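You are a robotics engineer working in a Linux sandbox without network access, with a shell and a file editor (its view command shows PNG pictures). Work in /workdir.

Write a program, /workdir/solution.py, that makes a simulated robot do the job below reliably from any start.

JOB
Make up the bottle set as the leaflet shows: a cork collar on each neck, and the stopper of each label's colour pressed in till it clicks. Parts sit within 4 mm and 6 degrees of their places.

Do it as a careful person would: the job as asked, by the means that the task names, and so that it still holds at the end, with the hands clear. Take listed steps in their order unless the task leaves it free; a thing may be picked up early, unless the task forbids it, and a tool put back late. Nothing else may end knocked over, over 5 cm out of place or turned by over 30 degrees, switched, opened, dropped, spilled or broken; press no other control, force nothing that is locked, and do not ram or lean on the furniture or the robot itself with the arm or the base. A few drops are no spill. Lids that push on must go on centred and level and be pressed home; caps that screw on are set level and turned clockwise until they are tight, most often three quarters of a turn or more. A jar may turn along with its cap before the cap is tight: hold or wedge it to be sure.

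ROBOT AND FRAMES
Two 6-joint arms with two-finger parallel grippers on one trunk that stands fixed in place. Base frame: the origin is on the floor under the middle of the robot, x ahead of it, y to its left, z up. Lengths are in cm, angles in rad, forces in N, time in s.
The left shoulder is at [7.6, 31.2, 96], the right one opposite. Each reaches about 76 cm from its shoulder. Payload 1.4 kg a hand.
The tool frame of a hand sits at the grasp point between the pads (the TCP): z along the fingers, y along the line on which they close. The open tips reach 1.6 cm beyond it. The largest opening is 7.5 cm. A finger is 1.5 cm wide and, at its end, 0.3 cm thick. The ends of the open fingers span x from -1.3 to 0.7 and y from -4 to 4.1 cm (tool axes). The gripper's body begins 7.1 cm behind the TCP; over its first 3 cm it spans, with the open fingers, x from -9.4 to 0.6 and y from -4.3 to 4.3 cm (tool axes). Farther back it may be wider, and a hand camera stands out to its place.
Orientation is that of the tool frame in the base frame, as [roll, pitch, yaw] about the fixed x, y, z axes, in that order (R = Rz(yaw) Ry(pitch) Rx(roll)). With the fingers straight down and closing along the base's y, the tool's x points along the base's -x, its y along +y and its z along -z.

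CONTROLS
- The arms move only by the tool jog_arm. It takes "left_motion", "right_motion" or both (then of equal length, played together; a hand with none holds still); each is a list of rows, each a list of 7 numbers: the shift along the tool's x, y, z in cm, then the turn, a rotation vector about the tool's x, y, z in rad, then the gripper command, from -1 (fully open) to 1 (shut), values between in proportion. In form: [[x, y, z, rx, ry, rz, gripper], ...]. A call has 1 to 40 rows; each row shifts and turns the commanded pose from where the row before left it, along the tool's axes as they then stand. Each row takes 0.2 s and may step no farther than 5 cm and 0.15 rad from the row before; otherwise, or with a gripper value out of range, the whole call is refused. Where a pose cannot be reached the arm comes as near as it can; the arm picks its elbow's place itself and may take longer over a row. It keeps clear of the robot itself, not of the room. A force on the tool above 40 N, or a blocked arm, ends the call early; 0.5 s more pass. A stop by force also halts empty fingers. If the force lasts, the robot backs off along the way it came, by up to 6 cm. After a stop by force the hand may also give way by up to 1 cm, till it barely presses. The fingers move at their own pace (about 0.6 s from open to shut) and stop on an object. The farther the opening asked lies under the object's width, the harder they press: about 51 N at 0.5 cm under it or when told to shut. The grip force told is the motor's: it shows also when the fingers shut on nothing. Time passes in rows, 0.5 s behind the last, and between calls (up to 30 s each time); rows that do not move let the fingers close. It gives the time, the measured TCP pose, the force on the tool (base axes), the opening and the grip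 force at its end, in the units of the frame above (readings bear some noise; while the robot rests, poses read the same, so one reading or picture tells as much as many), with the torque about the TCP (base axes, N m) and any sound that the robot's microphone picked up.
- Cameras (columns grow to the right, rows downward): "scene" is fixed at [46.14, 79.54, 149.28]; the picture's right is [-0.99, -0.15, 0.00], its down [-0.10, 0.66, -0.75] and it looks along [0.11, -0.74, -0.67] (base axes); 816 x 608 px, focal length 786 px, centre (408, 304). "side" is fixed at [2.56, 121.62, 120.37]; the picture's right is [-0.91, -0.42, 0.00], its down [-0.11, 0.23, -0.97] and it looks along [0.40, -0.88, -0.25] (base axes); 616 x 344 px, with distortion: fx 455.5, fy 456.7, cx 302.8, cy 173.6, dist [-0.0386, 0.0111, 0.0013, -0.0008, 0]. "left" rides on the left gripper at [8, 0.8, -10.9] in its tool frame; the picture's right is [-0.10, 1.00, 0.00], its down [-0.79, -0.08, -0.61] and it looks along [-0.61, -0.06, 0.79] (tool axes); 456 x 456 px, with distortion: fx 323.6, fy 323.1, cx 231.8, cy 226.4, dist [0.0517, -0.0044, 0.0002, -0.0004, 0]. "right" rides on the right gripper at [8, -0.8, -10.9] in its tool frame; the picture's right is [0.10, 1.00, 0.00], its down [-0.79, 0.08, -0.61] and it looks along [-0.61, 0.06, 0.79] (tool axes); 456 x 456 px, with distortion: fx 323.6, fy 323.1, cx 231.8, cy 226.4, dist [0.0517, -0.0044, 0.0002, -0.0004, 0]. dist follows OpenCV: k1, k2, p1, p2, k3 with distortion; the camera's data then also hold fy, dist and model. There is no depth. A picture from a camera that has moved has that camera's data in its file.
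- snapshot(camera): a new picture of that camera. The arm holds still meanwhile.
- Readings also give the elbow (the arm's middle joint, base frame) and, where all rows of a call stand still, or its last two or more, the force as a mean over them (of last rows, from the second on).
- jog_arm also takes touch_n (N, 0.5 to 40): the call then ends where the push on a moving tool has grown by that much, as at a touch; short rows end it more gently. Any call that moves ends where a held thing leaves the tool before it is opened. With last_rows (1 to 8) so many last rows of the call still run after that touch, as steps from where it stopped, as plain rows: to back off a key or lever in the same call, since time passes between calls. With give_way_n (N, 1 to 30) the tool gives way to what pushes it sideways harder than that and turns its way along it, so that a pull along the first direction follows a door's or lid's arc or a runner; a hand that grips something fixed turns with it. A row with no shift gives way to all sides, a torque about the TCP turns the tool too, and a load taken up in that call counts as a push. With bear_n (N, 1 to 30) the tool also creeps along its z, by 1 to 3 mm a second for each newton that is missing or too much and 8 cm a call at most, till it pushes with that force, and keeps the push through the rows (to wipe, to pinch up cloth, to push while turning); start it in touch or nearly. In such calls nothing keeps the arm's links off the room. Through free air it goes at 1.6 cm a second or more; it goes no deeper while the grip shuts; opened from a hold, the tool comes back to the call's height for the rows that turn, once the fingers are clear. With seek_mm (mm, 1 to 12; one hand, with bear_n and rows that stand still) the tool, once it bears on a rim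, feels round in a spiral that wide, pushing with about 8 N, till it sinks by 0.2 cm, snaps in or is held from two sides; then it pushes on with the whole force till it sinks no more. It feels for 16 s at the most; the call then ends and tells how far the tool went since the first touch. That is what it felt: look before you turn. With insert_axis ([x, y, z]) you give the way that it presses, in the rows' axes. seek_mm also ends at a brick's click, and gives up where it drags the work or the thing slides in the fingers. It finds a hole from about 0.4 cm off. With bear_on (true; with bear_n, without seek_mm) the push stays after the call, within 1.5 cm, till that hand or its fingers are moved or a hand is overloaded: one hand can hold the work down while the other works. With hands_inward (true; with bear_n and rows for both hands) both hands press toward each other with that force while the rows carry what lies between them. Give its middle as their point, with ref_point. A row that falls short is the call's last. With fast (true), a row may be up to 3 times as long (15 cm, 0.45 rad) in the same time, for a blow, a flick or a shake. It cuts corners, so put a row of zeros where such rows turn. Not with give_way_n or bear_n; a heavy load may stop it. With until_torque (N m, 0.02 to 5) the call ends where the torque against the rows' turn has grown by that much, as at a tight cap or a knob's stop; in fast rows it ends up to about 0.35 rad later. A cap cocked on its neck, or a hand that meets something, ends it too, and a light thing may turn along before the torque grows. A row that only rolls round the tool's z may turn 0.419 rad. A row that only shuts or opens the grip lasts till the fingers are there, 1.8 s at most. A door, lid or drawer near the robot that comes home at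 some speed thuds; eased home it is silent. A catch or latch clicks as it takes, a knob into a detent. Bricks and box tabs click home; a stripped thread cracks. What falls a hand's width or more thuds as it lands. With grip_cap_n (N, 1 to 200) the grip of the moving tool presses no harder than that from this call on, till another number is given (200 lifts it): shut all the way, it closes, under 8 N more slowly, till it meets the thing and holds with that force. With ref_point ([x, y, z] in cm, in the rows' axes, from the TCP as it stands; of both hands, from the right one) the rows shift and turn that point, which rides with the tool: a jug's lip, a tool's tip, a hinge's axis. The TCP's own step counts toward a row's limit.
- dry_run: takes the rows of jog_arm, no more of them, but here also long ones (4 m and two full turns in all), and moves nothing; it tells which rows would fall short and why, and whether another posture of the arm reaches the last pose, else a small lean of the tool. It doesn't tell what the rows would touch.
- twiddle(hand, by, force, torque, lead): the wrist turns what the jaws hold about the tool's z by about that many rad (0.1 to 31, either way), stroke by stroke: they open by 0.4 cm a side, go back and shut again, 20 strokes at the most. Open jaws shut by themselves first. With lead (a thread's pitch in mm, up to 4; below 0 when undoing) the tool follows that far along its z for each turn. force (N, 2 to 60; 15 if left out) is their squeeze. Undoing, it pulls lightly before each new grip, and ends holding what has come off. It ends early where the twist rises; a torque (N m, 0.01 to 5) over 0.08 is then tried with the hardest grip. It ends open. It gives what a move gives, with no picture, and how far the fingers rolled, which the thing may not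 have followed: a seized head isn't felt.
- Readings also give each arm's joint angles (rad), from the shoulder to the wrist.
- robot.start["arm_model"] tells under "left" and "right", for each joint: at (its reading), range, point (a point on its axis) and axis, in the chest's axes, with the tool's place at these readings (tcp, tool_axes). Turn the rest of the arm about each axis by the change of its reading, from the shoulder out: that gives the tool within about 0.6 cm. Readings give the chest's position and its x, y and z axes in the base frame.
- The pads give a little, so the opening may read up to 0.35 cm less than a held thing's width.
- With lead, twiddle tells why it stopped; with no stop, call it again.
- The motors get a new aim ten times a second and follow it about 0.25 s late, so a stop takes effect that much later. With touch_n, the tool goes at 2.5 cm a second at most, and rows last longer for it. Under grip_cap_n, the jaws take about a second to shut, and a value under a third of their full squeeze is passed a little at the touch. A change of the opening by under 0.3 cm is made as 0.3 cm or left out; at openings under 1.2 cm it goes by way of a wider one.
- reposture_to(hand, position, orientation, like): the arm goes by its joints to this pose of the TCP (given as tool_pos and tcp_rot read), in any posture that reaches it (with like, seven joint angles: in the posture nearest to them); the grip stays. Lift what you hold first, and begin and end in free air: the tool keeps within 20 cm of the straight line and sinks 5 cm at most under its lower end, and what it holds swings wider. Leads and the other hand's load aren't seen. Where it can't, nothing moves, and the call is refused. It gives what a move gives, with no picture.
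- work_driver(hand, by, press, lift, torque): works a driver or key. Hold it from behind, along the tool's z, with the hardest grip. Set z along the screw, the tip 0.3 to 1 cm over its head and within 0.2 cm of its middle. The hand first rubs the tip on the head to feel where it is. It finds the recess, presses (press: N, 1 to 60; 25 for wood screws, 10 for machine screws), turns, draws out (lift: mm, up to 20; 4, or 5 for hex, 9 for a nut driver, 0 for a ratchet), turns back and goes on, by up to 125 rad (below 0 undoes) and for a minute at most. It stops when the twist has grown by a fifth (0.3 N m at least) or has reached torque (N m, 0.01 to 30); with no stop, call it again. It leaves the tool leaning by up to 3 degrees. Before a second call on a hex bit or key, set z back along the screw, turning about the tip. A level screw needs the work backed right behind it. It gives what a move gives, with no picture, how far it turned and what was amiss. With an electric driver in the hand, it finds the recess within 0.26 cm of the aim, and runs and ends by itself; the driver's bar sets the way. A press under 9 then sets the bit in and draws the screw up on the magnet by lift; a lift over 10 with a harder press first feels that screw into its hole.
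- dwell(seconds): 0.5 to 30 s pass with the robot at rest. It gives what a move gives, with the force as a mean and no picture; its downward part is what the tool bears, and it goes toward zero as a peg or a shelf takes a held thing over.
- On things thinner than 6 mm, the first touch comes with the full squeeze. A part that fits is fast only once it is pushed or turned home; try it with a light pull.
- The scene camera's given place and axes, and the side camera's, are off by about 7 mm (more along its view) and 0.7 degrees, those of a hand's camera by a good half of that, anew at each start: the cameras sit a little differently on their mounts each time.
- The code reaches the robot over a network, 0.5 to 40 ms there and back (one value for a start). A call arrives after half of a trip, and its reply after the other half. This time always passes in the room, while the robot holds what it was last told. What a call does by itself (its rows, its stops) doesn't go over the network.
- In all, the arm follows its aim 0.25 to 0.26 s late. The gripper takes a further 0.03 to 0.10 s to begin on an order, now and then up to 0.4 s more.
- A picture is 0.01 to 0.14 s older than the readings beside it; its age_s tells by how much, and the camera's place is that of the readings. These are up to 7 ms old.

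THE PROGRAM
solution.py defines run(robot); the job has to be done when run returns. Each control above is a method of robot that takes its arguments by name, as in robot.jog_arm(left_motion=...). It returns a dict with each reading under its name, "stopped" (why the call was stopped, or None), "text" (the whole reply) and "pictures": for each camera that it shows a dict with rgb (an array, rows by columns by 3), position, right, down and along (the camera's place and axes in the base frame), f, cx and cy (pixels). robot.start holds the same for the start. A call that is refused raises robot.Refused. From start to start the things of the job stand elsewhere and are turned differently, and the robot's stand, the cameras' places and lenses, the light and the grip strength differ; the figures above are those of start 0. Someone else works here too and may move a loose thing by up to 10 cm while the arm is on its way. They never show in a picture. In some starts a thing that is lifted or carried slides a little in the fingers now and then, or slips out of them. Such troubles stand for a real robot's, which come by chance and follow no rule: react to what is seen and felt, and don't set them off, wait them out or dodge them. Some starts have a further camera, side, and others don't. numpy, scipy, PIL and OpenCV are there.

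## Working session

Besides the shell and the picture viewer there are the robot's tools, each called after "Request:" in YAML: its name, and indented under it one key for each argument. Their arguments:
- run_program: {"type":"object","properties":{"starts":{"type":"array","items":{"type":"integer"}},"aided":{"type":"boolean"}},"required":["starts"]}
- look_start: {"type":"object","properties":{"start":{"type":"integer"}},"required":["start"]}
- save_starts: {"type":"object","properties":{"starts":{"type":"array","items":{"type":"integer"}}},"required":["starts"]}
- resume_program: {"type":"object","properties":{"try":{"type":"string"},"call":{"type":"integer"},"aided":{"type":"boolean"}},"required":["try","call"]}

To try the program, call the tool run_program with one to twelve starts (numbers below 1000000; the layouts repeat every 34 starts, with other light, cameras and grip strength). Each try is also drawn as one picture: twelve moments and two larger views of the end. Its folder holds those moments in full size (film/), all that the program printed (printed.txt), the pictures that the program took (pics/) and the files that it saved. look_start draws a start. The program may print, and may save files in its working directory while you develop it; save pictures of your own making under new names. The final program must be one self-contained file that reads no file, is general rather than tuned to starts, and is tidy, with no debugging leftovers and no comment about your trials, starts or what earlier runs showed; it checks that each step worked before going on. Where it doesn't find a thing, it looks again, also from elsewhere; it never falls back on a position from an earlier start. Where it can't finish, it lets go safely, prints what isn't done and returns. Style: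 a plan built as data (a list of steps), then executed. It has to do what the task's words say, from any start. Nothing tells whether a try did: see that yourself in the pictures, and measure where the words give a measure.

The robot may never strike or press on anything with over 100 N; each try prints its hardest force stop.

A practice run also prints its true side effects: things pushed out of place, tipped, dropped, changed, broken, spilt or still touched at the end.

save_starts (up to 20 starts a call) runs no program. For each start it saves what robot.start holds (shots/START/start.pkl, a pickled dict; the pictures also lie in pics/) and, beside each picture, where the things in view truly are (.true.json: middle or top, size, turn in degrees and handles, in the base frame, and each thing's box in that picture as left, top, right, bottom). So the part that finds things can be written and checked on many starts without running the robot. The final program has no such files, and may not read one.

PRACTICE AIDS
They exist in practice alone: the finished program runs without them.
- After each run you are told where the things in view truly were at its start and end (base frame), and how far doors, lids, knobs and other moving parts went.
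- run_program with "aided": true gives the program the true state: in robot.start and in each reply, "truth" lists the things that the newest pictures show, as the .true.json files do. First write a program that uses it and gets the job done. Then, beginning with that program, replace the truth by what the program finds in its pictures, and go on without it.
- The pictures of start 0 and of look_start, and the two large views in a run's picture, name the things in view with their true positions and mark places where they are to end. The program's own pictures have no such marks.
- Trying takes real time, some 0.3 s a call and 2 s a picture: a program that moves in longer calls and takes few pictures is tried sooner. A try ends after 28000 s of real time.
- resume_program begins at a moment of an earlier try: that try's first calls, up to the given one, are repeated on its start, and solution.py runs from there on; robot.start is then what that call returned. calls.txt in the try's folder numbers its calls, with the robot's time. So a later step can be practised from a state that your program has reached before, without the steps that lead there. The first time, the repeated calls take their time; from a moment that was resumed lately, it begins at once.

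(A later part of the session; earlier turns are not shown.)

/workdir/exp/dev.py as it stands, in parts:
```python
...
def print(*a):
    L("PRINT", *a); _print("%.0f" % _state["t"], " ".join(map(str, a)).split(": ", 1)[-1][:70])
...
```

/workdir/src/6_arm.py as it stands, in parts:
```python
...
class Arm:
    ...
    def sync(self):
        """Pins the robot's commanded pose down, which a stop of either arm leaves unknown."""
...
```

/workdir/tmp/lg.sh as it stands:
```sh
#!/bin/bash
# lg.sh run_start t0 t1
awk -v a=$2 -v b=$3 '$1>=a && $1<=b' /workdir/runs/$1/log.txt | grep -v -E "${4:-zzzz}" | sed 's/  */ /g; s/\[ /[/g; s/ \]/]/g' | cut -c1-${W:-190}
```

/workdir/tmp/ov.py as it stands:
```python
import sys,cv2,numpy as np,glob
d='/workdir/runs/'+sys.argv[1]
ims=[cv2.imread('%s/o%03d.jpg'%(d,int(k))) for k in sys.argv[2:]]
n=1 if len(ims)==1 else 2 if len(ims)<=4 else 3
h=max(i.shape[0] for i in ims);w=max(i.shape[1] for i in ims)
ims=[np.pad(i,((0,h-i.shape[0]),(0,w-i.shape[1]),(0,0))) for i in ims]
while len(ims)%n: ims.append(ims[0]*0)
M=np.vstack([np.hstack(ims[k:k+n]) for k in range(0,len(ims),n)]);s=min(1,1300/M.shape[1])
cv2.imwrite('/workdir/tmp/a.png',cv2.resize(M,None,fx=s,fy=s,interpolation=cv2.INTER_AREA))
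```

View /workdir/tmp/a.png

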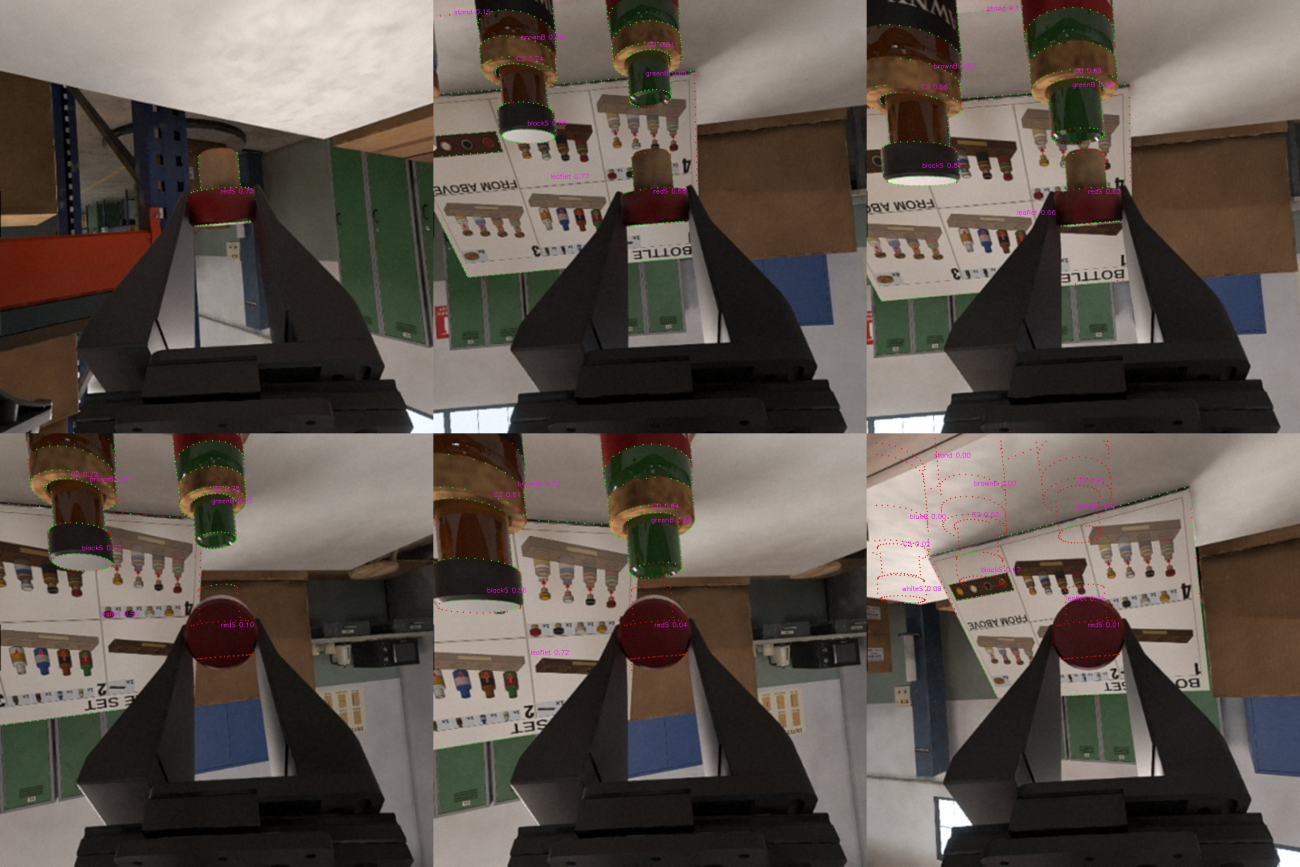

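```bash
cd /workdir; sed -n '/^class Thing/,$p' src/3_belief.py; cat src/5_finding.py
```

```text
class Thing(Frame):
    """A thing on the table, in a hand or on another thing; its paints are the colours of its shape's patches."""

    def __init__(self, belief, shape, colour="", paints=()):
        super().__init__(belief)
        self.shape, self.paints, self.name = shape, paints, f"{colour} {shape.name}".strip()
        self.rivals, self.sightings, self.missed, self.clicked = [], 0, False, False
        self.found_from, self.last_sure, self.mirages = np.zeros(3), np.eye(4), []

    def attach(self, parent, home, sigma):
        super().attach(parent, home, sigma)
        self.clicked = False

    def rides(self, other):
        return self.parent is other or (isinstance(self.parent, Thing) and self.parent.rides(other))

    def lose(self):
        """Gives up the pose, but keeps the last place to search from; a find that nothing bore out was a mirage."""
        if self.sightings == 1:
            self.mirages.append(self.pose())
        else:
            self.last_sure = self.pose()
        self.attach(None, self.last_sure, np.zeros(6))
        self.sightings, self.missed = 0, True

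    def doubt(self):
        """Allows that the thing sits high or askew in its seat."""
        self.belief.loosen(self.block, (0.1, 0.1, 0.6, 0.08, 0.08, 0))

    def middle(self):
        return carry(self.pose(), Z * self.shape.height / 2)


class Linkage:
    """Where an arm's tool truly is, given what its motors read.

    The errors are those of the arm's root, and for each joint an offset, a yield under the arm's
    weight, play toward the side that it is pushed to, and a remainder that is new after each move.
    An offset that bends the wrist goes with a shift of the root, which leaves the fingertips in place.
    """
    ROOT = (0, 0, -0.2, 0, -0.0165, 0), (0.25, 0.35, 0.15, 0.004, 0.006, 0.005)
    OFFSET = (0.004, 0.003, 0.002, 0, 0, 0), (0.006, 0.005, 0.005, 0.005, 0.03, 0.05)
    BENT_WRIST = (1.3, 0, -0.24, 0, 0, 0, 0, 0, 0, 0.054, 0, 0)
    YIELD = (0, 0.0008, 0.0004, 0.0045, 0.016, 0), (0, 0.0003, 0.0006, 0.002, 0.007, 0.004)
    PLAY = (-0.0029, -0.00065, -0.0003, -0.0005, -0.0014, -0.0009), (0.0008,) * 6
    REMAINDER = (0.0008, 0.0007, 0.0008, 0.0012, 0.0012, 0.0012)

    def __init__(self, belief, side):
        self.belief, self.side = belief, side
        self.root = Frame(belief, None, pose(arm_root(side) + self.ROOT[0][:3], turn(self.ROOT[0][3:])), self.ROOT[1])
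        self.terms = [belief.claim(sigma, mean) for mean, sigma in (self.OFFSET, self.YIELD, self.PLAY)]
        self.terms.append(belief.claim(self.REMAINDER))
        belief.loosen(slice(self.root.block.start, self.terms[0].stop), np.c_[list(self.BENT_WRIST)])
        self.joints = self.factors = None

    def observe(self, joints, pushed):
        if self.joints is not None and np.abs(joints - self.joints).max() > 0.001:
            self.belief.reset(self.terms[-1], self.REMAINDER)
        self.joints, self.factors = joints, self.factors_at(joints, pushed)

    def doubt(self):
        """Takes back some of what has been learned about the joints."""
        self.belief.loosen(self.terms[0], (0.005, 0.005, 0.005, 0.012, 0.015, 0.02))
        self.belief.loosen(self.terms[1], (0, 0, 0, 0.003, 0.01, 0.02))

    def factors_at(self, joints, pushed):
        return 1.0, gravity_torques(*forward(self.side, joints)), pushed, 1.0

    def errors(self, factors):
        return sum(self.belief.mean[term] * factor for term, factor in zip(self.terms, factors))

    def mounting(self):
        return self.root.pose() @ pose(-arm_root(self.side))

    def pose_at(self, joints):
        return self.mounting() @ forward(self.side, joints + self.errors(self.factors))[0]

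    def pose(self):
        return self.pose_at(self.joints)

    def joint_motions(self):
        _, points, directions = forward(self.side, self.joints + self.errors(self.factors))
        mounting = self.mounting()
        directions = directions @ mounting[:3, :3].T
        return np.vstack([np.cross(carry(mounting, points), directions).T, directions.T])

    def motions(self):
        motions, by_joint = self.root.motions(), self.joint_motions()
        for term, factor in zip(self.terms, self.factors):
            motions[:, term] += by_joint * factor
        return motions

    def solve(self, tool, pushed=None):
        """What the motors must read for the tool to be there; rough unless the joints' push is given."""
        joints = backward(self.side, inverse(self.mounting()) @ tool)
        if joints is None:
            return None
        readings = joints - self.errors((*self.factors[:2], 0, 0))
        return readings if pushed is None else joints - self.errors(self.factors_at(readings, pushed)[:3])


# ------------------------------------------------------------------ finding

def facing(places, eye):
    """Spins poses of a round part about its axis till their x axis faces the eye."""
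    axes, toward = places[:, :3, 2], eye - places[:, :3, 3]
    fronts = unit(toward - axes * (toward * axes).sum(1, keepdims=True))
    spun = places.copy()
    spun[:, :3, 0], spun[:, :3, 1] = fronts, np.cross(axes, fronts)
    return spun


def spread_over(places, points):
    """The points as each of many poses carries them."""
    return points @ places[:, :3, :3].transpose(0, 2, 1) + places[:, None, :3, 3]


def paint_match(picture, thing, blockers):
    """How well the patches that the picture should show of a thing have their colours, and no rival's."""
    eye = picture.camera.position()
    place = facing(thing.pose()[None], eye)[0] if thing.shape.walls else thing.pose()
    matches = []
    for patch, *paints in zip(thing.shape.patches, thing.paints, *thing.rivals):
        points = carry(place, patch)
        shown = picture.covers(points) & ~hidden(points, eye, blockers, thing)
        if shown.mean() > 0.3:
            matches.append([picture.likeness(paint, points[shown]).mean() for paint in paints])
    if not matches:
        return 0.3
    own, *rivals = np.prod(matches, 0) ** (1 / len(matches))
    return own * (0.3 if max(rivals, default=0) > own + 0.05 else 1)


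def steep(picture, points):
    """Whether the camera looks down on the points steeply enough to tell small things apart."""
    return unit(picture.camera.position() - points)[..., 2] > 0.42


def table_share(picture, centre, radius, blockers):
    """How much of a ring on the table looks like table, of the part in view; None if too little is."""
    points = ring(radius, TABLE_HEIGHT, count=24)[0] + (centre[0], centre[1], 0)
    shown = picture.covers(points) & ~hidden(points, picture.camera.position(), blockers)
    return picture.likeness("table", points[shown]).mean() if shown.sum() >= 6 else None


def rough_merits(picture, thing, places):
    """A quick rating of many poses of about the same tilt, by colours and edges."""
    eye, shape = picture.camera.position(), thing.shape
    places = facing(places, eye) if shape.walls else places
    own_eye, colours = carry(inverse(places[len(places) // 2]), eye), np.ones(len(places))
    for patch, paint in zip(shape.patches, thing.paints):
        colours *= (0.1 + 0.9 * picture.likeness(paint, spread_over(places, patch)).mean(1)) ** (1 / len(thing.paints))
    likely = np.flatnonzero(colours > max(0.25, 0.6 * colours.max()))
    merits = np.zeros(len(places))
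    points, steps = shape.outline(own_eye)
    shown = np.flatnonzero(~shape.hides(points, own_eye))
    shown = shown[::1 + len(shown) // 48]
    for some in np.array_split(likely, 1 + len(likely) // 5000) if len(likely) else []:
        starts = spread_over(places[some], points[shown])
        pixels = picture.project(starts)
        along = picture.project(spread_over(places[some], (points + 0.1 * steps)[shown])) - pixels
        inside = ((pixels > 0) & (pixels < picture.size)).all(-1)
        merits[some] = colours[some] * (0.15 + (picture.edge_scores(pixels, along) * inside).mean(1))
    return merits


def resting_places(picture, thing, tilt, blockers, reach):
    """Batches of the poses in view in which a thing could rest, within reach of where it was last."""
    shape, eye = thing.shape, picture.camera.position()
    if shape is LEAFLET:
        spacing, headings = 0.8, np.radians(np.arange(-111, -68, 3))
    elif not shape.walls:
        spacing, headings = 1.0, np.radians(np.arange(0, 180, 5))
    else:
        spacing, headings = 0.4, np.radians(np.arange(0, 360, 15)) if 0 < tilt < np.pi else [0.0]
    grid = table_grid(spacing)
    grid = grid[length(grid[:, :2] - thing.position()[:2]) < reach]
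    for blocker in blockers:
        if blocker.shape in (STAND, HOLDER) and shape.walls and thing.missed and tilt in shape.tilts:
            grid[blocker.shape.distance(carry(inverse(blocker.pose()), grid + Z)) < 0, 2] += blocker.shape.height
    middles = grid + Z * (carry(shape.resting(tilt, 0), Z * shape.height / 2)[2] - TABLE_HEIGHT)
    seen = picture.covers(middles, 0) & (length(middles - eye) > shape.height / 2 + 3)
    if shape.walls:
        seen[seen] = steep(picture, middles[seen]) & ~hidden(middles[seen] + Z * 0.5, eye, blockers)
    for heading in headings if seen.any() else []:
        places = np.tile(shape.resting(tilt, heading), (seen.sum(), 1, 1))
        places[:, :3, 3] += grid[seen] - Z * TABLE_HEIGHT
        yield places


def slack(shape, place, shift, turning):
    """Doubts of a resting pose: along the table, about the vertical where that shows, and in tilt if it is propped."""
    rise, tilt = (0.3, 0.15) if shape.needs_prop(place) else (0.0, 0.0)
    turning *= not shape.walls or abs(place[2, 2]) < 0.999
    return twists(place[:3, 2] * shape.height / 2, np.eye(3)) * (shift, shift, rise, tilt, tilt, turning)


def clashes(thing, other, eye):
    """Whether a thing would stand in another, or be one with a thing of its kind as the eye sees them."""
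    lines_of_sight = unit(np.array([thing.middle(), other.middle()]) - eye) * length(thing.middle() - eye)
    return (other.shape.distance(carry(inverse(other.pose()), thing.middle())) < 0.4
            or (other.shape is thing.shape and length(lines_of_sight[0] - lines_of_sight[1]) < thing.shape.radius))


def examine(picture, thing, place, blockers):
    """Fits a thing to the picture from a rough pose, leaving the belief alone; returns a merit and the fitted pose."""
    scratch, shape = Belief(), thing.shape
    view, trial = copy.copy(picture), Thing(scratch, shape, paints=thing.paints)
    view.camera, trial.rivals = Frame(scratch, None, picture.camera.pose()), thing.rivals
    if shape is STAND and place[:3, 0] @ thing.pose()[:3, 0] < 0:
        place = place @ HALF_TURN
    trial.attach(None, place, slack(shape, place, *((0.5, 0.12) if shape.walls else (1.0, 0.05))))
    others, shown = [blocker for blocker in blockers if not blocker.rides(thing)], [trial]
    for rider in (blocker for blocker in blockers if blocker.rides(thing)):
        shown.append(Thing(scratch, rider.shape))
        shown[-1].attach(trial, inverse(thing.pose()) @ rider.pose(), np.zeros(6))
    trace = track(view, [trial], others + shown, least=0.2).get(trial)
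    if trace is None or any(clashes(trial, other, view.camera.position()) for other in others):
        return 0.0, place
    in_view = min(1, trace.share / (0.8 if shape.walls else 0.55))
    merit = trace.support * paint_match(view, trial, others + shown) * in_view
    around = table_share(view, trial.middle(), shape.radius + 1.5, others + shown) if shape.walls else None
    if shape.needs_prop(trial.pose()):
        skin = carry(trial.pose(), shape.outline(X * 50)[0])
        gap = min(other.shape.distance(carry(inverse(other.pose()), skin)).min() for other in others)
        merit *= 0.9 if abs(gap) < 1.0 else 0.4
    return merit * (1 if around is None else min(1, around / 0.6)), trial.pose()


def find(picture, thing, blockers, tilts, reach):
    """The merit and pose of the best match for a thing in a picture."""
    found = []
    for tilt in tilts:
        merits, places = [np.zeros(0)], [np.zeros((0, 4, 4))]
        for batch in resting_places(picture, thing, tilt, blockers, reach if tilt in thing.shape.tilts else 15.0):
            rated = rough_merits(picture, thing, batch)
            best = np.argsort(-rated)[:300]
            merits.append(rated[best])
            places.append(batch[best])
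        merits, places = np.concatenate(merits), np.concatenate(places)
        for _ in range(4):
            if merits.max(initial=0) > 0.1:
                best = merits.argmax()
                merit, place = examine(picture, thing, places[best], blockers)
                mistrust = sum(0.1 for mirage in thing.mirages if thing.shape.apart(mirage, place) < 3)
                found.append((merit - mistrust, place))
                merits[thing.shape.apart(places, places[best]) < 1.5] = 0
        if any(merit > 0.7 for merit, _ in found):
            break
    return max(found, key=lambda match: match[0], default=(0.0, None))
```

```bash
cd /workdir; cat > tmp/t40.py <<'E'
import glob,re,collections
H=collections.defaultdict(list)
for f in sorted(glob.glob('runs/02[2-8]_*/log.txt')):
    L=open(f).read().splitlines()
    for a,b in zip(L,L[1:]):
        if ' hold ' in b and ' look ' in a:
            w=a.split(); 
            m=re.match(r'(\w+):([\d.]+)(!?)',w[4]) if len(w)>4 else None
            wd=float(b.split()[-1]); p=float(b.split('pitch')[1].split()[0])
            kind='B' if wd>4.05 else 'C' if wd>3.5 else 'S'
            if m and (m[1].endswith(kind) or (kind=='C' and m[1][0]=='C')):
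                H[kind].append(float(m[2]))
                if float(m[2])<0.36: print(f.split('/')[1],w[2],m[0],p,wd)
            else: print(f.split('/')[1],w[2],'none',kind,p,wd)
import numpy as np
for k,v in H.items(): print(k,len(v),np.percentile(v,[1,5,25,50]))
E
python3 tmp/t40.py | awk '{a[NR]=$0} END{for(i=1;i<=NR;i++) printf "%s%s", a[i], (i%3?" | ":"\n")}' | cut -c1-200 | tail -60
```

```text
023_start39 9 none C 15.1 4.05 | 023_start39 10 none C 15.3 4.05 | 023_start39 18 none C 61.9 4.01
023_start39 19 none C 62.0 4.01 | 023_start39 20 none C 62.0 4.01 | 023_start39 24 none C 15.3 4.03
023_start39 25 none C 15.2 4.03 | 023_start39 26 none C 15.4 4.03 | 023_start42 17 none C 48.2 4.02
023_start42 18 none C 47.8 4.02 | 023_start42 19 none C 47.7 4.02 | 023_start42 39 none C 20.2 4.04
023_start42 40 none C 20.2 4.04 | 023_start42 41 none C 20.4 4.04 | 023_start43 33 none C 20.0 4.03
023_start43 34 none C 19.6 4.03 | 023_start43 35 none C 19.9 4.03 | 023_start44 8 none C 30.2 4.03
023_start44 9 none C 30.2 4.03 | 023_start44 10 none C 30.4 4.03 | 023_start44 18 none C 19.8 4.03
023_start44 19 none C 19.9 4.03 | 023_start44 20 none C 19.9 4.03 | 023_start44 34 none C 14.7 4.03
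023_start44 35 none C 14.6 4.03 | 023_start44 36 none C 14.7 4.03 | 023_start45 12 none C 52.0 4.05
023_start45 13 none C 52.1 4.05 | 023_start45 14 none C 52.0 4.05 | 024_start27 15 yellowS:0.07! 57.2 3.18
024_start27 16 yellowS:0.05! 57.2 3.18 | 024_start27 17 yellowS:0.10! 57.2 3.18 | 024_start46 31 none C 14.8 4.03
024_start46 32 none C 14.8 4.03 | 024_start46 33 none C 15.0 4.03 | 024_start47 29 none C 14.7 4.05
024_start48 22 none C 14.8 4.05 | 024_start48 23 none C 14.8 4.05 | 024_start48 24 none C 14.9 4.05
024_start49 12 none C 19.7 4.03 | 024_start50 24 none C 14.9 4.03 | 024_start50 25 none C 15.1 4.03
024_start50 26 none C 14.6 4.03 | 024_start56 20 none C 8.5 4.03 | 024_start56 21 none C 8.5 4.03
024_start56 22 none C 8.7 4.03 | 024_start60 10 none C 14.9 4.02 | 024_start60 11 none C 14.9 4.02
024_start60 12 none C 14.9 4.02 | 025_start80 39 none C 52.5 4.03 | 025_start80 40 none C 52.8 4.03
025_start80 41 none C 53.0 4.03 | 025_start80 45 none C 14.9 4.03 | 025_start80 46 none C 14.9 4.03
025_start80 47 none C 15.0 4.03 | 025_start81 15 none C 29.5 4.03 | 025_start81 16 none C 29.4 4.03
025_start81 17 none C 29.6 4.03 | 025_start81 41 none C 90.4 4.0 | 025_start81 42 none C 90.4 4.0
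025_start81 43 none C 90.5 4.0 | 025_start82 10 none C 40.4 4.05 | 025_start82 11 none C 40.3 4.05
025_start82 12 none C 40.5 4.05 | 025_start82 26 none C 15.3 4.05 | 025_start82 27 none C 15.2 4.05
025_start82 28 none C 15.4 4.05 | 025_start83 30 none C 61.4 4.02 | 025_start83 31 none C 61.3 4.02
025_start83 32 none C 61.2 4.02 | 025_start86 24 none C 14.7 4.03 | 025_start86 25 none C 14.8 4.03
025_start86 26 none C 14.8 4.03 | 025_start86 30 none C 15.0 4.03 | 025_start86 31 none C 14.9 4.03
025_start86 32 none C 15.1 4.03 | 025_start86 40 none C 15.0 4.03 | 025_start86 41 none C 15.0 4.03
025_start86 42 none C 15.1 4.03 | 025_start87 26 none C 20.2 4.03 | 025_start87 27 none C 20.1 4.03
025_start87 28 none C 20.2 4.03 | 025_start87 32 none C 29.8 4.0 | 025_start87 33 none C 30.0 4.0
025_start87 34 none C 30.3 4.0 | 025_start89 8 none C 29.5 4.03 | 025_start89 9 none C 29.7 4.03
025_start89 10 none C 29.9 4.03 | 025_start89 30 none C 15.1 4.03 | 025_start89 31 none C 14.9 4.03
025_start89 32 none C 14.8 4.03 | 025_start92 10 none C 14.4 4.03 | 025_start92 11 none C 14.7 4.03
025_start92 12 none C 14.8 4.03 | 025_start92 16 none C 14.7 4.01 | 025_start92 17 none C 14.7 4.01
025_start92 18 none C 15.0 4.01 | 025_start92 32 none C 19.5 4.03 | 025_start92 33 none C 19.5 4.03
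025_start92 34 none C 19.7 4.03 | 028_start68 17 none C 29.3 4.01 | 028_start68 18 none C 29.2 4.01
028_start68 19 none C 29.2 4.01 | 028_start68 27 none C 24.5 4.01 | 028_start68 28 none C 24.4 4.01
028_start68 29 none C 24.4 4.01 | 028_start68 39 none C 35.2 4.01 | 028_start68 40 none C 35.2 4.01
028_start68 41 none C 35.4 4.01 | 028_start71 29 none C 19.2 4.04 | 028_start71 30 none C 19.2 4.04
028_start71 31 none C 19.3 4.04 | 028_start71 45 none C 14.7 4.0 | 028_start71 46 none C 14.7 4.0
028_start71 47 none C 14.8 4.02 | 028_start71 48 none C 14.9 4.02 | 028_start71 49 none C 13.1 4.02
028_start74 21 none C 14.1 4.03 | 028_start74 22 none C 14.3 4.03 | 028_start74 23 none C 14.5 4.03
028_start74 27 none C 14.9 4.03 | 028_start74 28 none C 14.9 4.03 | 028_start74 29 none C 15.1 4.03
028_start74 37 none C 15.1 4.03 | 028_start74 38 none C 14.8 4.03 | 028_start74 39 none C 15.0 4.03
028_start74 48 none C 90.5 4.03 | 028_start74 49 none C 90.1 4.03 | 028_start74 50 none C 90.1 4.03
028_start74 54 none C 45.4 4.03 | 028_start74 55 none C 45.3 4.03 | 028_start74 56 none C 45.4 4.03
028_start75 13 none C 20.0 4.01 | 028_start75 14 none C 20.3 4.01 | 028_start75 15 none C 20.3 4.01
028_start75 35 none C 14.8 4.01 | 028_start75 36 none C 14.5 4.01 | 028_start75 37 none C 14.7 4.01
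028_start85 15 none C 24.1 4.03 | 028_start85 16 none C 23.9 4.03 | 028_start85 17 none C 24.1 4.03
028_start91 45 none C 5.0 4.01 | 028_start91 46 none C 5.0 4.01 | 028_start91 47 none C 5.0 4.01
028_start94 8 none C 14.8 4.03 | 028_start94 9 none C 14.7 4.03 | 028_start94 10 none C 14.8 4.03
028_start94 102 redS:0.09! 51.2 3.08 | 028_start94 103 redS:0.04! 51.2 3.08 | 028_start94 104 redS:0.01! 51.2 3.08
028_start94 105 redS:0.03! 51.2 3.08 | 028_start94 106 redS:0.02! 51.2 3.08 | 028_start94 109 redS:0.01! 51.2 3.08
028_start94 110 redS:0.03! 51.2 3.08 | 028_start94 111 redS:0.03! 51.2 3.04 | 028_start96 9 none C 14.8 4.03
028_start96 10 none C 14.8 4.03 | 028_start96 11 none C 14.8 4.03 | 028_start96 31 none C 45.1 4.03
028_start96 32 none C 45.4 4.03 | 028_start96 33 none C 45.7 4.03 | 028_start97 29 none C 9.7 4.03
028_start97 30 none C 9.8 4.03 | 028_start97 31 none C 9.8 4.03 | 028_start97 46 none C 58.1 4.02
028_start97 47 none C 58.1 4.02 | 028_start97 48 none C 58.0 4.02 | 028_start97 66 none C 9.5 4.03
028_start97 67 none C 9.6 4.03 | 028_start97 68 none C 9.6 4.03 | 028_start98 15 none C 9.8 4.03
028_start98 16 none C 9.5 4.03 | 028_start98 17 none C 9.8 4.03 | 028_start98 38 none C 46.8 4.01
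028_start98 39 none C 46.6 4.01 | 028_start98 40 none C 46.9 4.01 | C 621 [0.434 0.5   0.63  0.72 ]
B 373 [0.58  0.666 0.77  0.83 ] | S 635 [0.0434 0.527  0.68   0.77  ] | 
```

```bash
cd /workdir; cat src/4_tracking.py | sed -n '/^class Trace/,$p'; cat tmp/core.py | head -60
```

```text
class Trace:
    """The part of a thing's outline that a picture should show, and how it lies to the picture's edges."""

    def __init__(self, picture, thing, blockers):
        self.picture, self.thing = picture, thing
        place, eye = thing.pose(), picture.camera.position()
        own_eye = carry(inverse(place), eye)
        points, steps = thing.shape.outline(own_eye)
        facing = ~thing.shape.hides(points, own_eye) if thing in blockers else np.ones(len(points), bool)
        shown = facing & picture.covers(carry(place, points))
        if shown.any():
            shown[shown] = ~hidden(carry(place, points[shown]), eye, [b for b in blockers if b is not thing])
        self.points, self.steps, self.share = points[shown], steps[shown], shown.sum() / facing.sum()
        self.support, self.crowding = 0.0, 1.0
        along_axis = abs(unit(own_eye - Z * thing.shape.height / 2)[2])
        self.end_on = bool(thing.shape.walls) and along_axis > 0.96
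        self.depth_doubt = np.interp(along_axis, (0.1, 0.3), (0.02, 0.004)) if thing.shape is COLLAR else 0.004
        if thing.shape.walls:
            self.crowding = self.overlaps(place)

    def overlaps(self, place):
        """How many pieces of the outline fall on each piece in the picture, so that no edge counts twice."""
        pixels = self.picture.project(carry(place, self.points))
        spans = self.picture.project(carry(place, self.points + self.steps * 0.01)) * 100 - pixels * 100
        apart, along = pixels[:, None] - pixels, unit(spans)
        beside = (apart * along[:, ::-1] * (-1, 1)).sum(2)
        ahead = np.abs((apart * along).sum(2)) / (length(spans) + 1e-6)
        return (np.exp(-(beside / 2) ** 2) * (1 - ahead).clip(0)).sum(1)

    def aim(self):
        """Projects the outline as now believed; the slopes are for a motion of the thing against the camera."""
        place = self.thing.pose()
        arms = self.points @ place[:3, :3].T
        self.pixels, slopes = self.picture.slopes(arms + place[:3, 3])
        along = np.einsum("nij,nj->ni", slopes, self.steps @ place[:3, :3].T)
        self.along, self.weights = unit(along), np.minimum(length(along) / 4, 1) / self.crowding
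        self.slopes = np.concatenate([slopes, np.cross(arms[:, None], slopes)], 2)
        self.motions = twists_at(place[:3, 3], self.thing.motions() - self.picture.camera.motions())

    def measure(self, radius):
        self.aim()
        self.offsets, contrast = self.picture.nearest_edges(self.pixels, self.along, radius)
        self.sharpness = np.clip(contrast / 0.08, 0, 1) ** 2
        self.across = np.einsum("ni,nij->nj", self.along[:, ::-1] * (-1, 1), self.slopes)
        agreement = self.sharpness / (1 + (self.offsets / 0.9) ** 4)
        self.support = agreement @ self.weights / (self.weights.sum() + 2)
        return self.support


def fit(belief, traces, prior, radii):
    """Moves the mean till the outlines lie on the edges; returns the drop in covariance and the strain on the prior."""
    eye = traces[0].picture.camera.position()
    depths = [trace.depth_doubt * np.r_[trace.thing.middle() - eye, 0, 0, 0] for trace in traces]
    scatter = block_diag(*(np.diag(np.square([0.015] * 3 + [0.002] * 3)) + np.outer(depth, depth) for depth in depths))
    for radius in radii:
        for trace in traces:
            trace.measure(radius)
        motions = np.vstack([trace.motions for trace in traces])
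        cross = belief.cov @ motions.T
        spread, start = motions @ cross + scatter, motions @ (prior - belief.mean)
        moves = np.zeros(len(start))
        for _ in range(5):
            blocks, pulls = [], []
            for trace, move in zip(traces, moves.reshape(-1, 6)):
                misfit = (trace.offsets - trace.across @ move) / (0.3 * radius)
                weighted = trace.across.T * (trace.weights * trace.sharpness / (1 + misfit ** 2) / (0.3 * radius) ** 2)
                blocks.append(weighted @ trace.across)
                pulls.append(weighted @ trace.offsets)
            information = block_diag(*blocks)
            blend = np.linalg.inv(np.eye(len(start)) + information @ spread)
            pull = blend @ (np.concatenate(pulls) - information @ start)
            moves = start + spread @ pull
        belief.mean = prior + cross @ pull
    drop = cross @ blend @ information @ cross.T
    return (drop + drop.T) / 2, pull @ spread @ pull


def likely_means(belief, traces, count=3):
    """Tries the belief's widest doubts on a grid; returns the means that put the outlines best on edges."""
    for trace in traces:
        trace.aim()
    values, vectors = np.linalg.eigh(belief.cov)
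    root = vectors * np.sqrt(values.clip(0))
    pick = slice(None, None, 1 + sum(len(trace.points) for trace in traces) // 250)
    slopes = np.vstack([trace.slopes[pick] @ (trace.motions @ root) for trace in traces])
    pixels, along, weights = (np.concatenate([getattr(trace, name)[pick] for trace in traces])
                              for name in ("pixels", "along", "weights"))
    flat = slopes.reshape(-1, len(root))
    values, vectors = np.linalg.eigh(flat.T @ flat / len(pixels))
    widths, modes = np.sqrt(values[:-4:-1].clip(1e-6)), vectors[:, :-4:-1]
    reach = np.minimum(3 * widths / 2.5, 24).astype(int)
    axes = [np.linspace(-3, 3, 2 * steps + 1) * (steps > 0) for steps in reach]
    grid = np.stack(np.meshgrid(*axes), -1).reshape(-1, 3)
    grid = grid[length(grid) <= 3.05]
    flow = (slopes @ modes).astype(np.float32)
    outlines = (pixels + np.einsum("gk,nik->gni", part, flow) for part in np.array_split(grid, 1 + len(grid) // 4000))
    scores = np.concatenate([traces[0].picture.edge_scores(outline, along) @ weights for outline in outlines])
    scores = scores / weights.sum() - 0.003 * length(grid) ** 2
    means = []
    while len(means) < count and np.isfinite(scores.max()):
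        best = grid[scores.argmax()]
        means.append(belief.mean + root @ modes @ best)
        scores[length((grid - best) * widths) < 6] = -np.inf
    return means


def track(picture, things, blockers, least=0.4):
    """Updates the belief with the things that the picture bears out; returns the traces of all in view."""
    belief = picture.camera.belief

    def traces_of(chosen):
        return [trace for trace in (Trace(picture, thing, blockers) for thing in chosen) if len(trace.points) >= 12]

    prior, traces = belief.mean.copy(), traces_of(things)
    best, best_merit = prior, -np.inf
    for mean in likely_means(belief, traces) if traces else []:
        belief.mean = mean
        traces = traces_of(things)
        if traces:
            strain = fit(belief, traces, prior, (5, 3, 2))[1]
            merit = sum((trace.measure(2) - 0.2) * trace.weights.sum() for trace in traces) - 0.2 * strain
            if merit > best_merit:
                best, best_merit = belief.mean, merit
    belief.mean = best
    traces = traces_of(things)
    borne_out = [trace for trace in traces if trace.measure(2) > least]
    if borne_out:
        belief.cov = belief.cov - fit(belief, borne_out, prior, (2, 2))[0]
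    else:
        belief.mean = prior
    for trace in traces:
        trace.measure(2)
    return {trace.thing: trace for trace in traces}


import glob,pickle,sys,time
for f in sorted(glob.glob('/workdir/src/[0-9]_*.py')): exec(compile(open(f).read(),f,'exec'))
np.set_printoptions(precision=3,suppress=True,linewidth=170)
allt=pickle.load(open('/workdir/tmp/allt.pkl','rb'))
def overlay(pic,traces,sc=2):
    im=cv2.resize(pic.rgb,None,fx=sc,fy=sc,interpolation=cv2.INTER_CUBIC)[...,::-1].copy()
    for t in traces:
        for u,o,s in zip(t.pixels,t.offsets,t.sharpness): cv2.circle(im,tuple(((u+.5)*sc-.5).round().astype(int)),1,(0,255,0) if s>.4 and abs(o)<1 else (0,0,255),-1)
        cv2.putText(im,'%.2f'%t.support,tuple((t.pixels.mean(0)*sc).astype(int)),0,.45,(255,0,255),1)
    return im
def tile(ims,n,out='/workdir/tmp/a.png'):
    h=max(i.shape[0] for i in ims);w=max(i.shape[1] for i in ims)
    ims=[np.pad(i,((0,h-i.shape[0]),(0,w-i.shape[1]),(0,0))) for i in ims]
    while len(ims)%n: ims.append(ims[0]*0)
    cv2.imwrite(out,np.vstack([np.hstack(ims[k:k+n]) for k in range(0,len(ims),n)]))
def shape_of(n): return STAND if 'stand' in n else HOLDER if 'holder' in n else BOTTLE if 'l bottle' in n else COLLAR if 'collar' in n else STOPPER if 'l stopper' in n else None
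def true_pose(t): return pose(t['centre'][:2]+[74],turn(Z*np.radians(t['yaw']+(90 if 'holder' in t['name'] else 0))))
class _Un(pickle.Unpickler):
    def persistent_load(self, k): return None if k=='None' else globals()[k]
def load_state(run, n):
    scene, name, d, t = _Un(open('/workdir/runs/%s/s%03d.pkl'%(run,n),'rb')).load()
    d['rgb']=cv2.imdecode(np.frombuffer(d.pop('png'),np.uint8),1)
    class R:
        def snapshot(self,camera): return dict(pictures={camera:d})
    scene.robot=R()
    if not hasattr(scene,'keep_out'): scene.keep_out=Thing(scene.belief,KEEP_OUT)
    return scene,name,d
def short(scene,t): return t.name.replace(" bottle", "B").replace(" stopper", "S").replace("cork collar", "C%d" % (scene.collars.index(t) if t.shape is COLLAR else 0))
```

```bash
cd /workdir
cat runs/028_start97/printed.txt | head -30; W=200 tmp/lg.sh 028_start97 900 1120 'glide|set_opening|lean_to|hold|miss|sink|line_up'
```

```text
197 the clear bottle slipped from the left hand
258 the blue bottle slipped from the left hand
368 the brown bottle slipped from the left hand
424 the green bottle slipped from the left hand
748 the yellow stopper slipped from the right hand
964 the white stopper is not to be seen
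1017 the white stopper is not to be seen
1054 the white stopper is not to be seen
1235 the red stopper slipped from the right hand
1380 the red stopper is nowhere to be seen
1523 the red stopper is nowhere to be seen
1659 the red stopper is nowhere to be seen
1675 press the red stopper into the green bottle
end t=1675 looks=212 cpu=543
 901.4 left ['heard: snap'] None
 907.2 look 121 left yellowS:0.78 C2:0.79 
 916.4 VISIT press the white stopper into the blue bottle right take pitch -15 cost 2.0 drop 0.0 open 5.3 ahead 0.0 lean 0 at [19.9 -27.6 74.] q [0.03 0.38 2.42 0.64 1.52 0.2] cpu 247
 925.3 look 123 right 
 930.7 VISIT press the white stopper into the blue bottle right held pitch -13 cost 0.4 drop 0.0 open 5.3 ahead -0.1 lean 0 at [37. 0. 74.] q [0.56 0.83 1.55 0.79 1.34 1.61] cpu 251
 940.8 look 126 right whiteS:0.79 
 956.6 VISIT press the white stopper into the blue bottle left take pitch 15 cost 0.0 drop 0.0 open 5.3 ahead -0.0 lean 0 at [36.81 -0.17 74.] q [0.77 0.77 1.58 0.56 1.57 0.04] cpu 257
 964.0 DOUBT 1 [0.77 0.75 1.58 0.58 1.57 0.03]
 964.0 PRINT press the white stopper into the blue bottle: the white stopper is not to be seen
1004.3 VISIT press the white stopper into the blue bottle right take pitch -50 cost 0.2 drop 0.0 open 5.3 ahead -0.0 lean 0 at [37.39 11.74 75.55] q [0.77 0.83 1.67 0.15 1.09 -0.64] cpu 271
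1010.6 look 132 right stand:0.95 greenB:0.75 brownB:0.78 blueB:0.77 clearB:0.65 whiteS:0.47 yellowS:0.62 C0:0.72 C1:0.62 C2:0.53 C3:0.68 
1016.9 look 133 right stand:0.92 whiteS:0.24! 
1016.9 PRINT press the white stopper into the blue bottle: the white stopper is not to be seen
1041.5 VISIT press the white stopper into the blue bottle right take pitch -50 cost 0.2 drop 0.0 open 5.3 ahead -0.0 lean 0 at [37.38 11.75 75.55] q [0.77 0.83 1.67 0.15 1.09 -0.65] cpu 281
1047.8 look 135 right stand:0.95 greenB:0.78 brownB:0.84 blueB:0.75 clearB:0.63 whiteS:0.43 yellowS:0.63 C0:0.73 C1:0.62 C2:0.53 C3:0.71 
1053.9 look 136 right stand:0.94 whiteS:0.19! 
1053.9 PRINT press the white stopper into the blue bottle: the white stopper is not to be seen
1071.0 VISIT press the white stopper into the blue bottle left take pitch 80 cost 0.6 drop 0.0 open 5.3 ahead -0.0 lean 0 at [37.47 11.75 75.55] q [0.74 0.89 1.48 0.92 1.69 -0.92] cpu 305
1097.0 DOUBT 1 [0.73 0.88 1.46 0.95 1.69 -0.88]
1097.0 look 139 left whiteS:0.41 
1105.3 VISIT press the white stopper into the blue bottle left held pitch 79 cost 0.4 drop 0.0 open 5.3 ahead -0.3 lean -0 at [38.14 6.14 74.82] q [0.74 0.75 1.66 0.77 1.41 -1.64] cpu 320
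```

```bash
cd /workdir; W=200 tmp/lg.sh 028_start97 925 1005 ; W=230 tmp/lg.sh 028_start97 1215 1330 'glide|set_opening|lean_to|hold|miss|sink|line_up'; python3 tmp/ov.py 028_start97 125 126 127 128 129 132 133 134 139
```

```text
 925.3 glide err [-0.1 0. 0.] 0.1deg F [0.5 -0.4 3.]
 925.3 look 123 right 
 926.5 glide err [0.11 -0.01 0.03] 0.4deg F [0.7 0.1 3.3]
 927.9 set_opening off F [0.2 -1.3 3.1] c-q [4 14 7 -14 8 7] arg 0 w 3.07
 930.7 glide err [-0.15 0.02 -0.02] 0.3deg F [0.2 0.3 -3.8]
 930.7 look 124 right whiteS:0.56 holder:0.91 
 930.7 hold [0.14 -0. 0.91] pitch -12.9 w 3.07
 930.7 VISIT press the white stopper into the blue bottle right held pitch -13 cost 0.4 drop 0.0 open 5.3 ahead -0.1 lean 0 at [37. 0. 74.] q [0.56 0.83 1.55 0.79 1.34 1.61] cpu 251
 935.7 look 125 right whiteS:0.64 holder:0.76 redS:0.48 
 935.7 hold [0.19 0. 0.84] pitch -12.2 w 3.07
 940.8 glide err [-0.17 0.04 -0.07] 0.3deg F [1.8 0.1 1.9]
 940.8 look 126 right whiteS:0.79 
 940.8 hold [0.21 0. 0.78] pitch -11.9 w 3.07
 942.2 glide err [-0.24 -0.02 0.31] 0.4deg F [-1.9 -1.6 5.3]
 943.5 lean_to off [-3.21 -18.41 -9.94] F [-2.6 -2.6 4.5] c-q [2 25 6 -12 27 7] w 3.07
 944.9 lean_to off [-3.22 -18.38 -9.9] F [-0.7 -1.1 2.8] c-q [2 14 2 -12 11 7] w 3.07
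 946.2 lean_to off F [-0.5 -1.5 -0.2] c-q [1 -1 -3 0 1 -1] w 3.07
 947.6 set_opening off F [2.3 0.6 -0.4] c-q [0 0 -4 2 1 -1] arg 5.32 w 5.27
 949.9 glide err [-0.2 0.26 -0.09] 0.3deg F [-0.8 0.1 -3.3]
 949.9 look 127 right holder:0.78 redS:0.51 whiteS:0.77 
 956.6 VISIT press the white stopper into the blue bottle left take pitch 15 cost 0.0 drop 0.0 open 5.3 ahead -0.0 lean 0 at [36.81 -0.17 74.] q [0.77 0.77 1.58 0.56 1.57 0.04] cpu 257
 961.3 look 128 left holder:0.96 redS:0.74 blackS:0.78 whiteS:0.80 
 964.0 glide err [-0.4 0.01 -0.13] 0.6deg F [-0.6 -1.3 2.3]
 964.0 DOUBT 1 [0.77 0.75 1.58 0.58 1.57 0.03]
 964.0 look 129 left holder:0.96 whiteS:0.01! 
 964.0 PRINT press the white stopper into the blue bottle: the white stopper is not to be seen
 968.2 set_opening off F [-1. 0. 2.3] c-q [-4 22 6 -14 10 -5] arg 5.32 w 5.3
 970.5 glide err [0.25 0.09 0.09] 0.2deg F [-0.6 1.3 -3.4]
 971.7 set_opening off F [3. -0.8 2.4] c-q [-5 -12 11 9 7 -12] arg 5.32 w 5.27
 980.8 look 130 right stand:0.91 holder:0.80 greenB:0.68 blueB:0.75 clearB:0.61 whiteS:0.00 yellowS:0.60 C0:0.71 C2:0.61 NEW whiteS[37.25 10.07 75.55]tilt90
 993.7 look 131 left stand:0.70 holder:0.96 greenB:0.81 brownB:0.76 blueB:0.77 redS:0.77 whiteS:0.42 C0:0.70 C1:0.80 C2:0.81 C3:0.76 
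1004.3 VISIT press the white stopper into the blue bottle right take pitch -50 cost 0.2 drop 0.0 open 5.3 ahead -0.0 lean 0 at [37.39 11.74 75.55] q [0.77 0.83 1.67 0.15 1.09 -0.64] cpu 271
1217.2 look 155 right greenB:0.64 brownB:0.48 blueB:0.65 clearB:0.69 blackS:0.76 whiteS:0.50 yellowS:0.64 C0:0.79 C1:0.62 C2:0.78 C3:0.73 
1217.2 VISIT press the red stopper into the green bottle right take pitch 25 cost 0.2 drop 0.0 open 5.3 ahead -0.0 lean 0 at [29.97 -24.74 74.] q [0.09 0.18 2.57 0.16 1.22 -0.91] cpu 329
1222.9 DOUBT cork collar
1230.0 INJECT drop red stopper [30.04 -24.78 74.]
1234.9 PRINT press the red stopper into the green bottle: the red stopper slipped from the right hand
1274.4 look 161 left NEW redS[29.79 -24.79 75.7]
1307.4 look 165 right 
1315.3 look 166 right 
1322.7 look 167 right 
1327.5 look 168 right 
```

View /workdir/tmp/a.png

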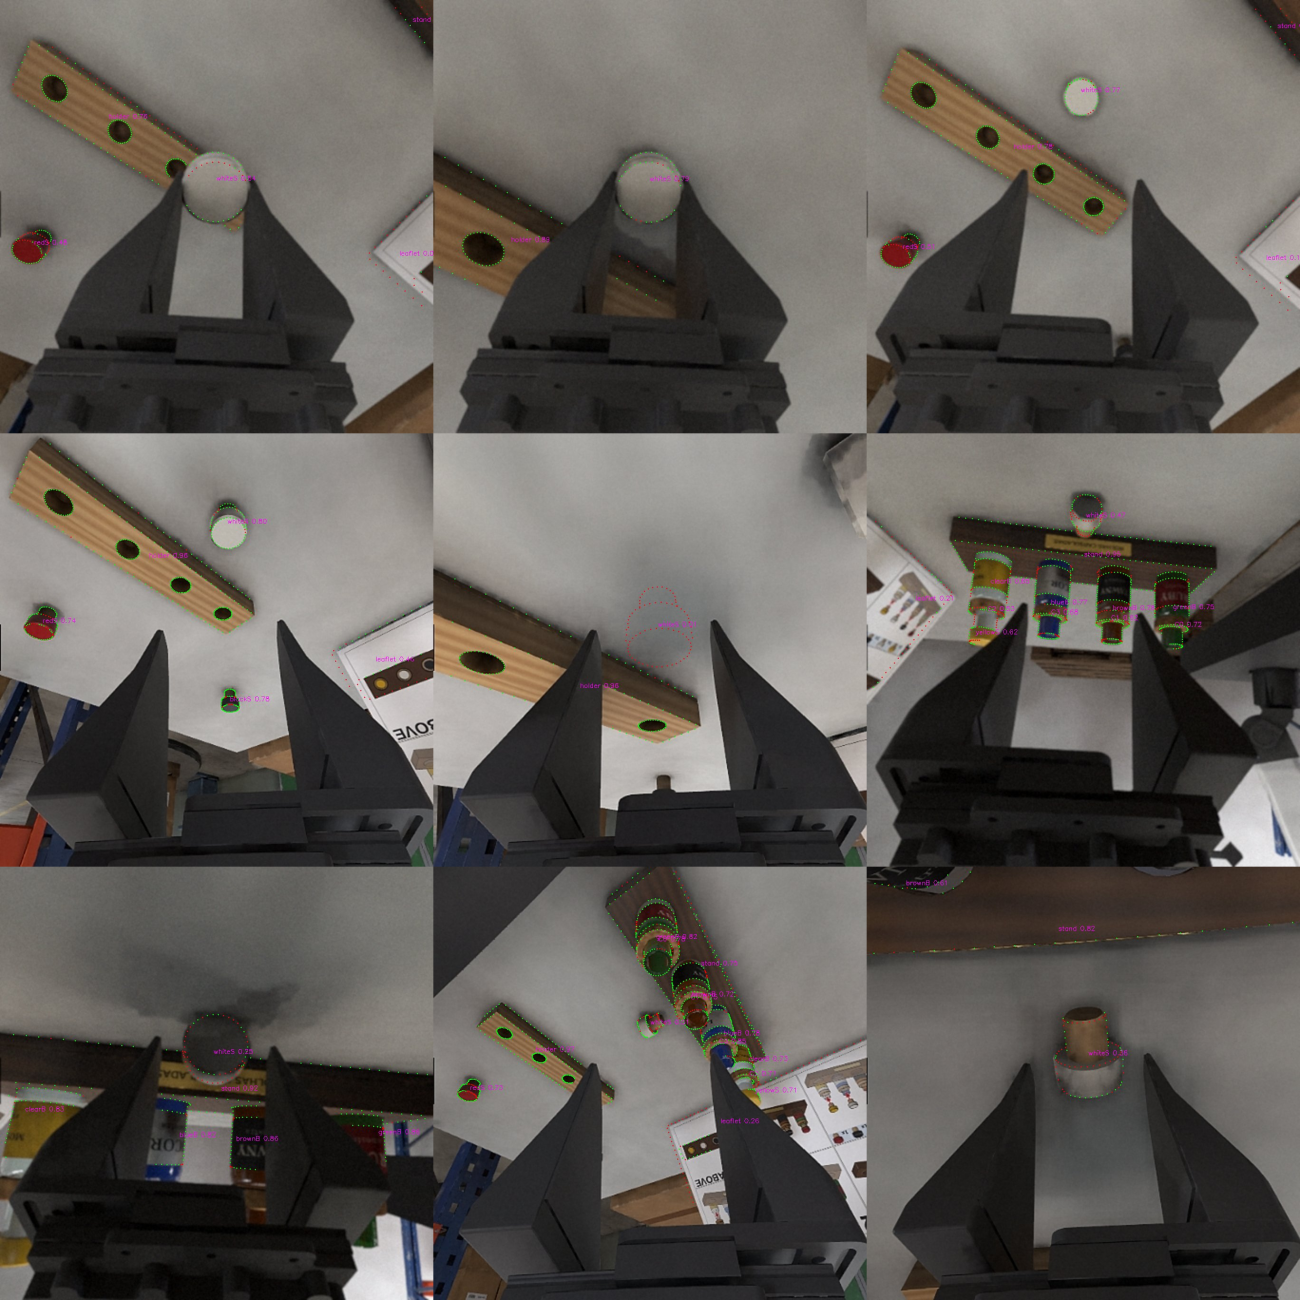

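```bash
cd /workdir; W=170 tmp/lg.sh 028_start97 1220 1385 'glide|set_opening|lean_to| hold |miss|sink|line_up' | sed -E 's/ (stand|holder|greenB|brownB|blueB|clearB|blackS|whiteS|yellowS|C[0-3]):[0-9.]+//g'; python3 tmp/ov.py 028_start97 157 158 159 160 161 162 163 164 165
```

```text
1222.9 DOUBT cork collar
1222.9 look 156 right redS:0.67 
1226.9 look 157 right redS:0.79 
1230.0 INJECT drop red stopper [30.04 -24.78 74.]
1234.9 PRINT press the red stopper into the green bottle: the red stopper slipped from the right hand
1241.4 look 158 right 
1249.5 look 159 scene NEW redS[
1260.1 look 160 right redS:0.60! 
1274.4 look 161 left NEW redS[29.79 -24.79 75.7]
1281.9 look 162 left redS:0.64 
1291.5 look 163 right redS:0.61! 
1299.0 look 164 right 
1307.4 look 165 right 
1315.3 look 166 right 
1322.7 look 167 right 
1327.5 look 168 right 
1332.7 look 169 right 
1339.2 look 170 right 
1350.1 look 171 left 
1355.2 look 172 left 
1360.0 look 173 left 
1365.2 look 174 left 
1372.0 look 175 left 
1380.0 look 176 left 
1380.0 PRINT press the red stopper into the green bottle: the red stopper is nowhere to be seen
```

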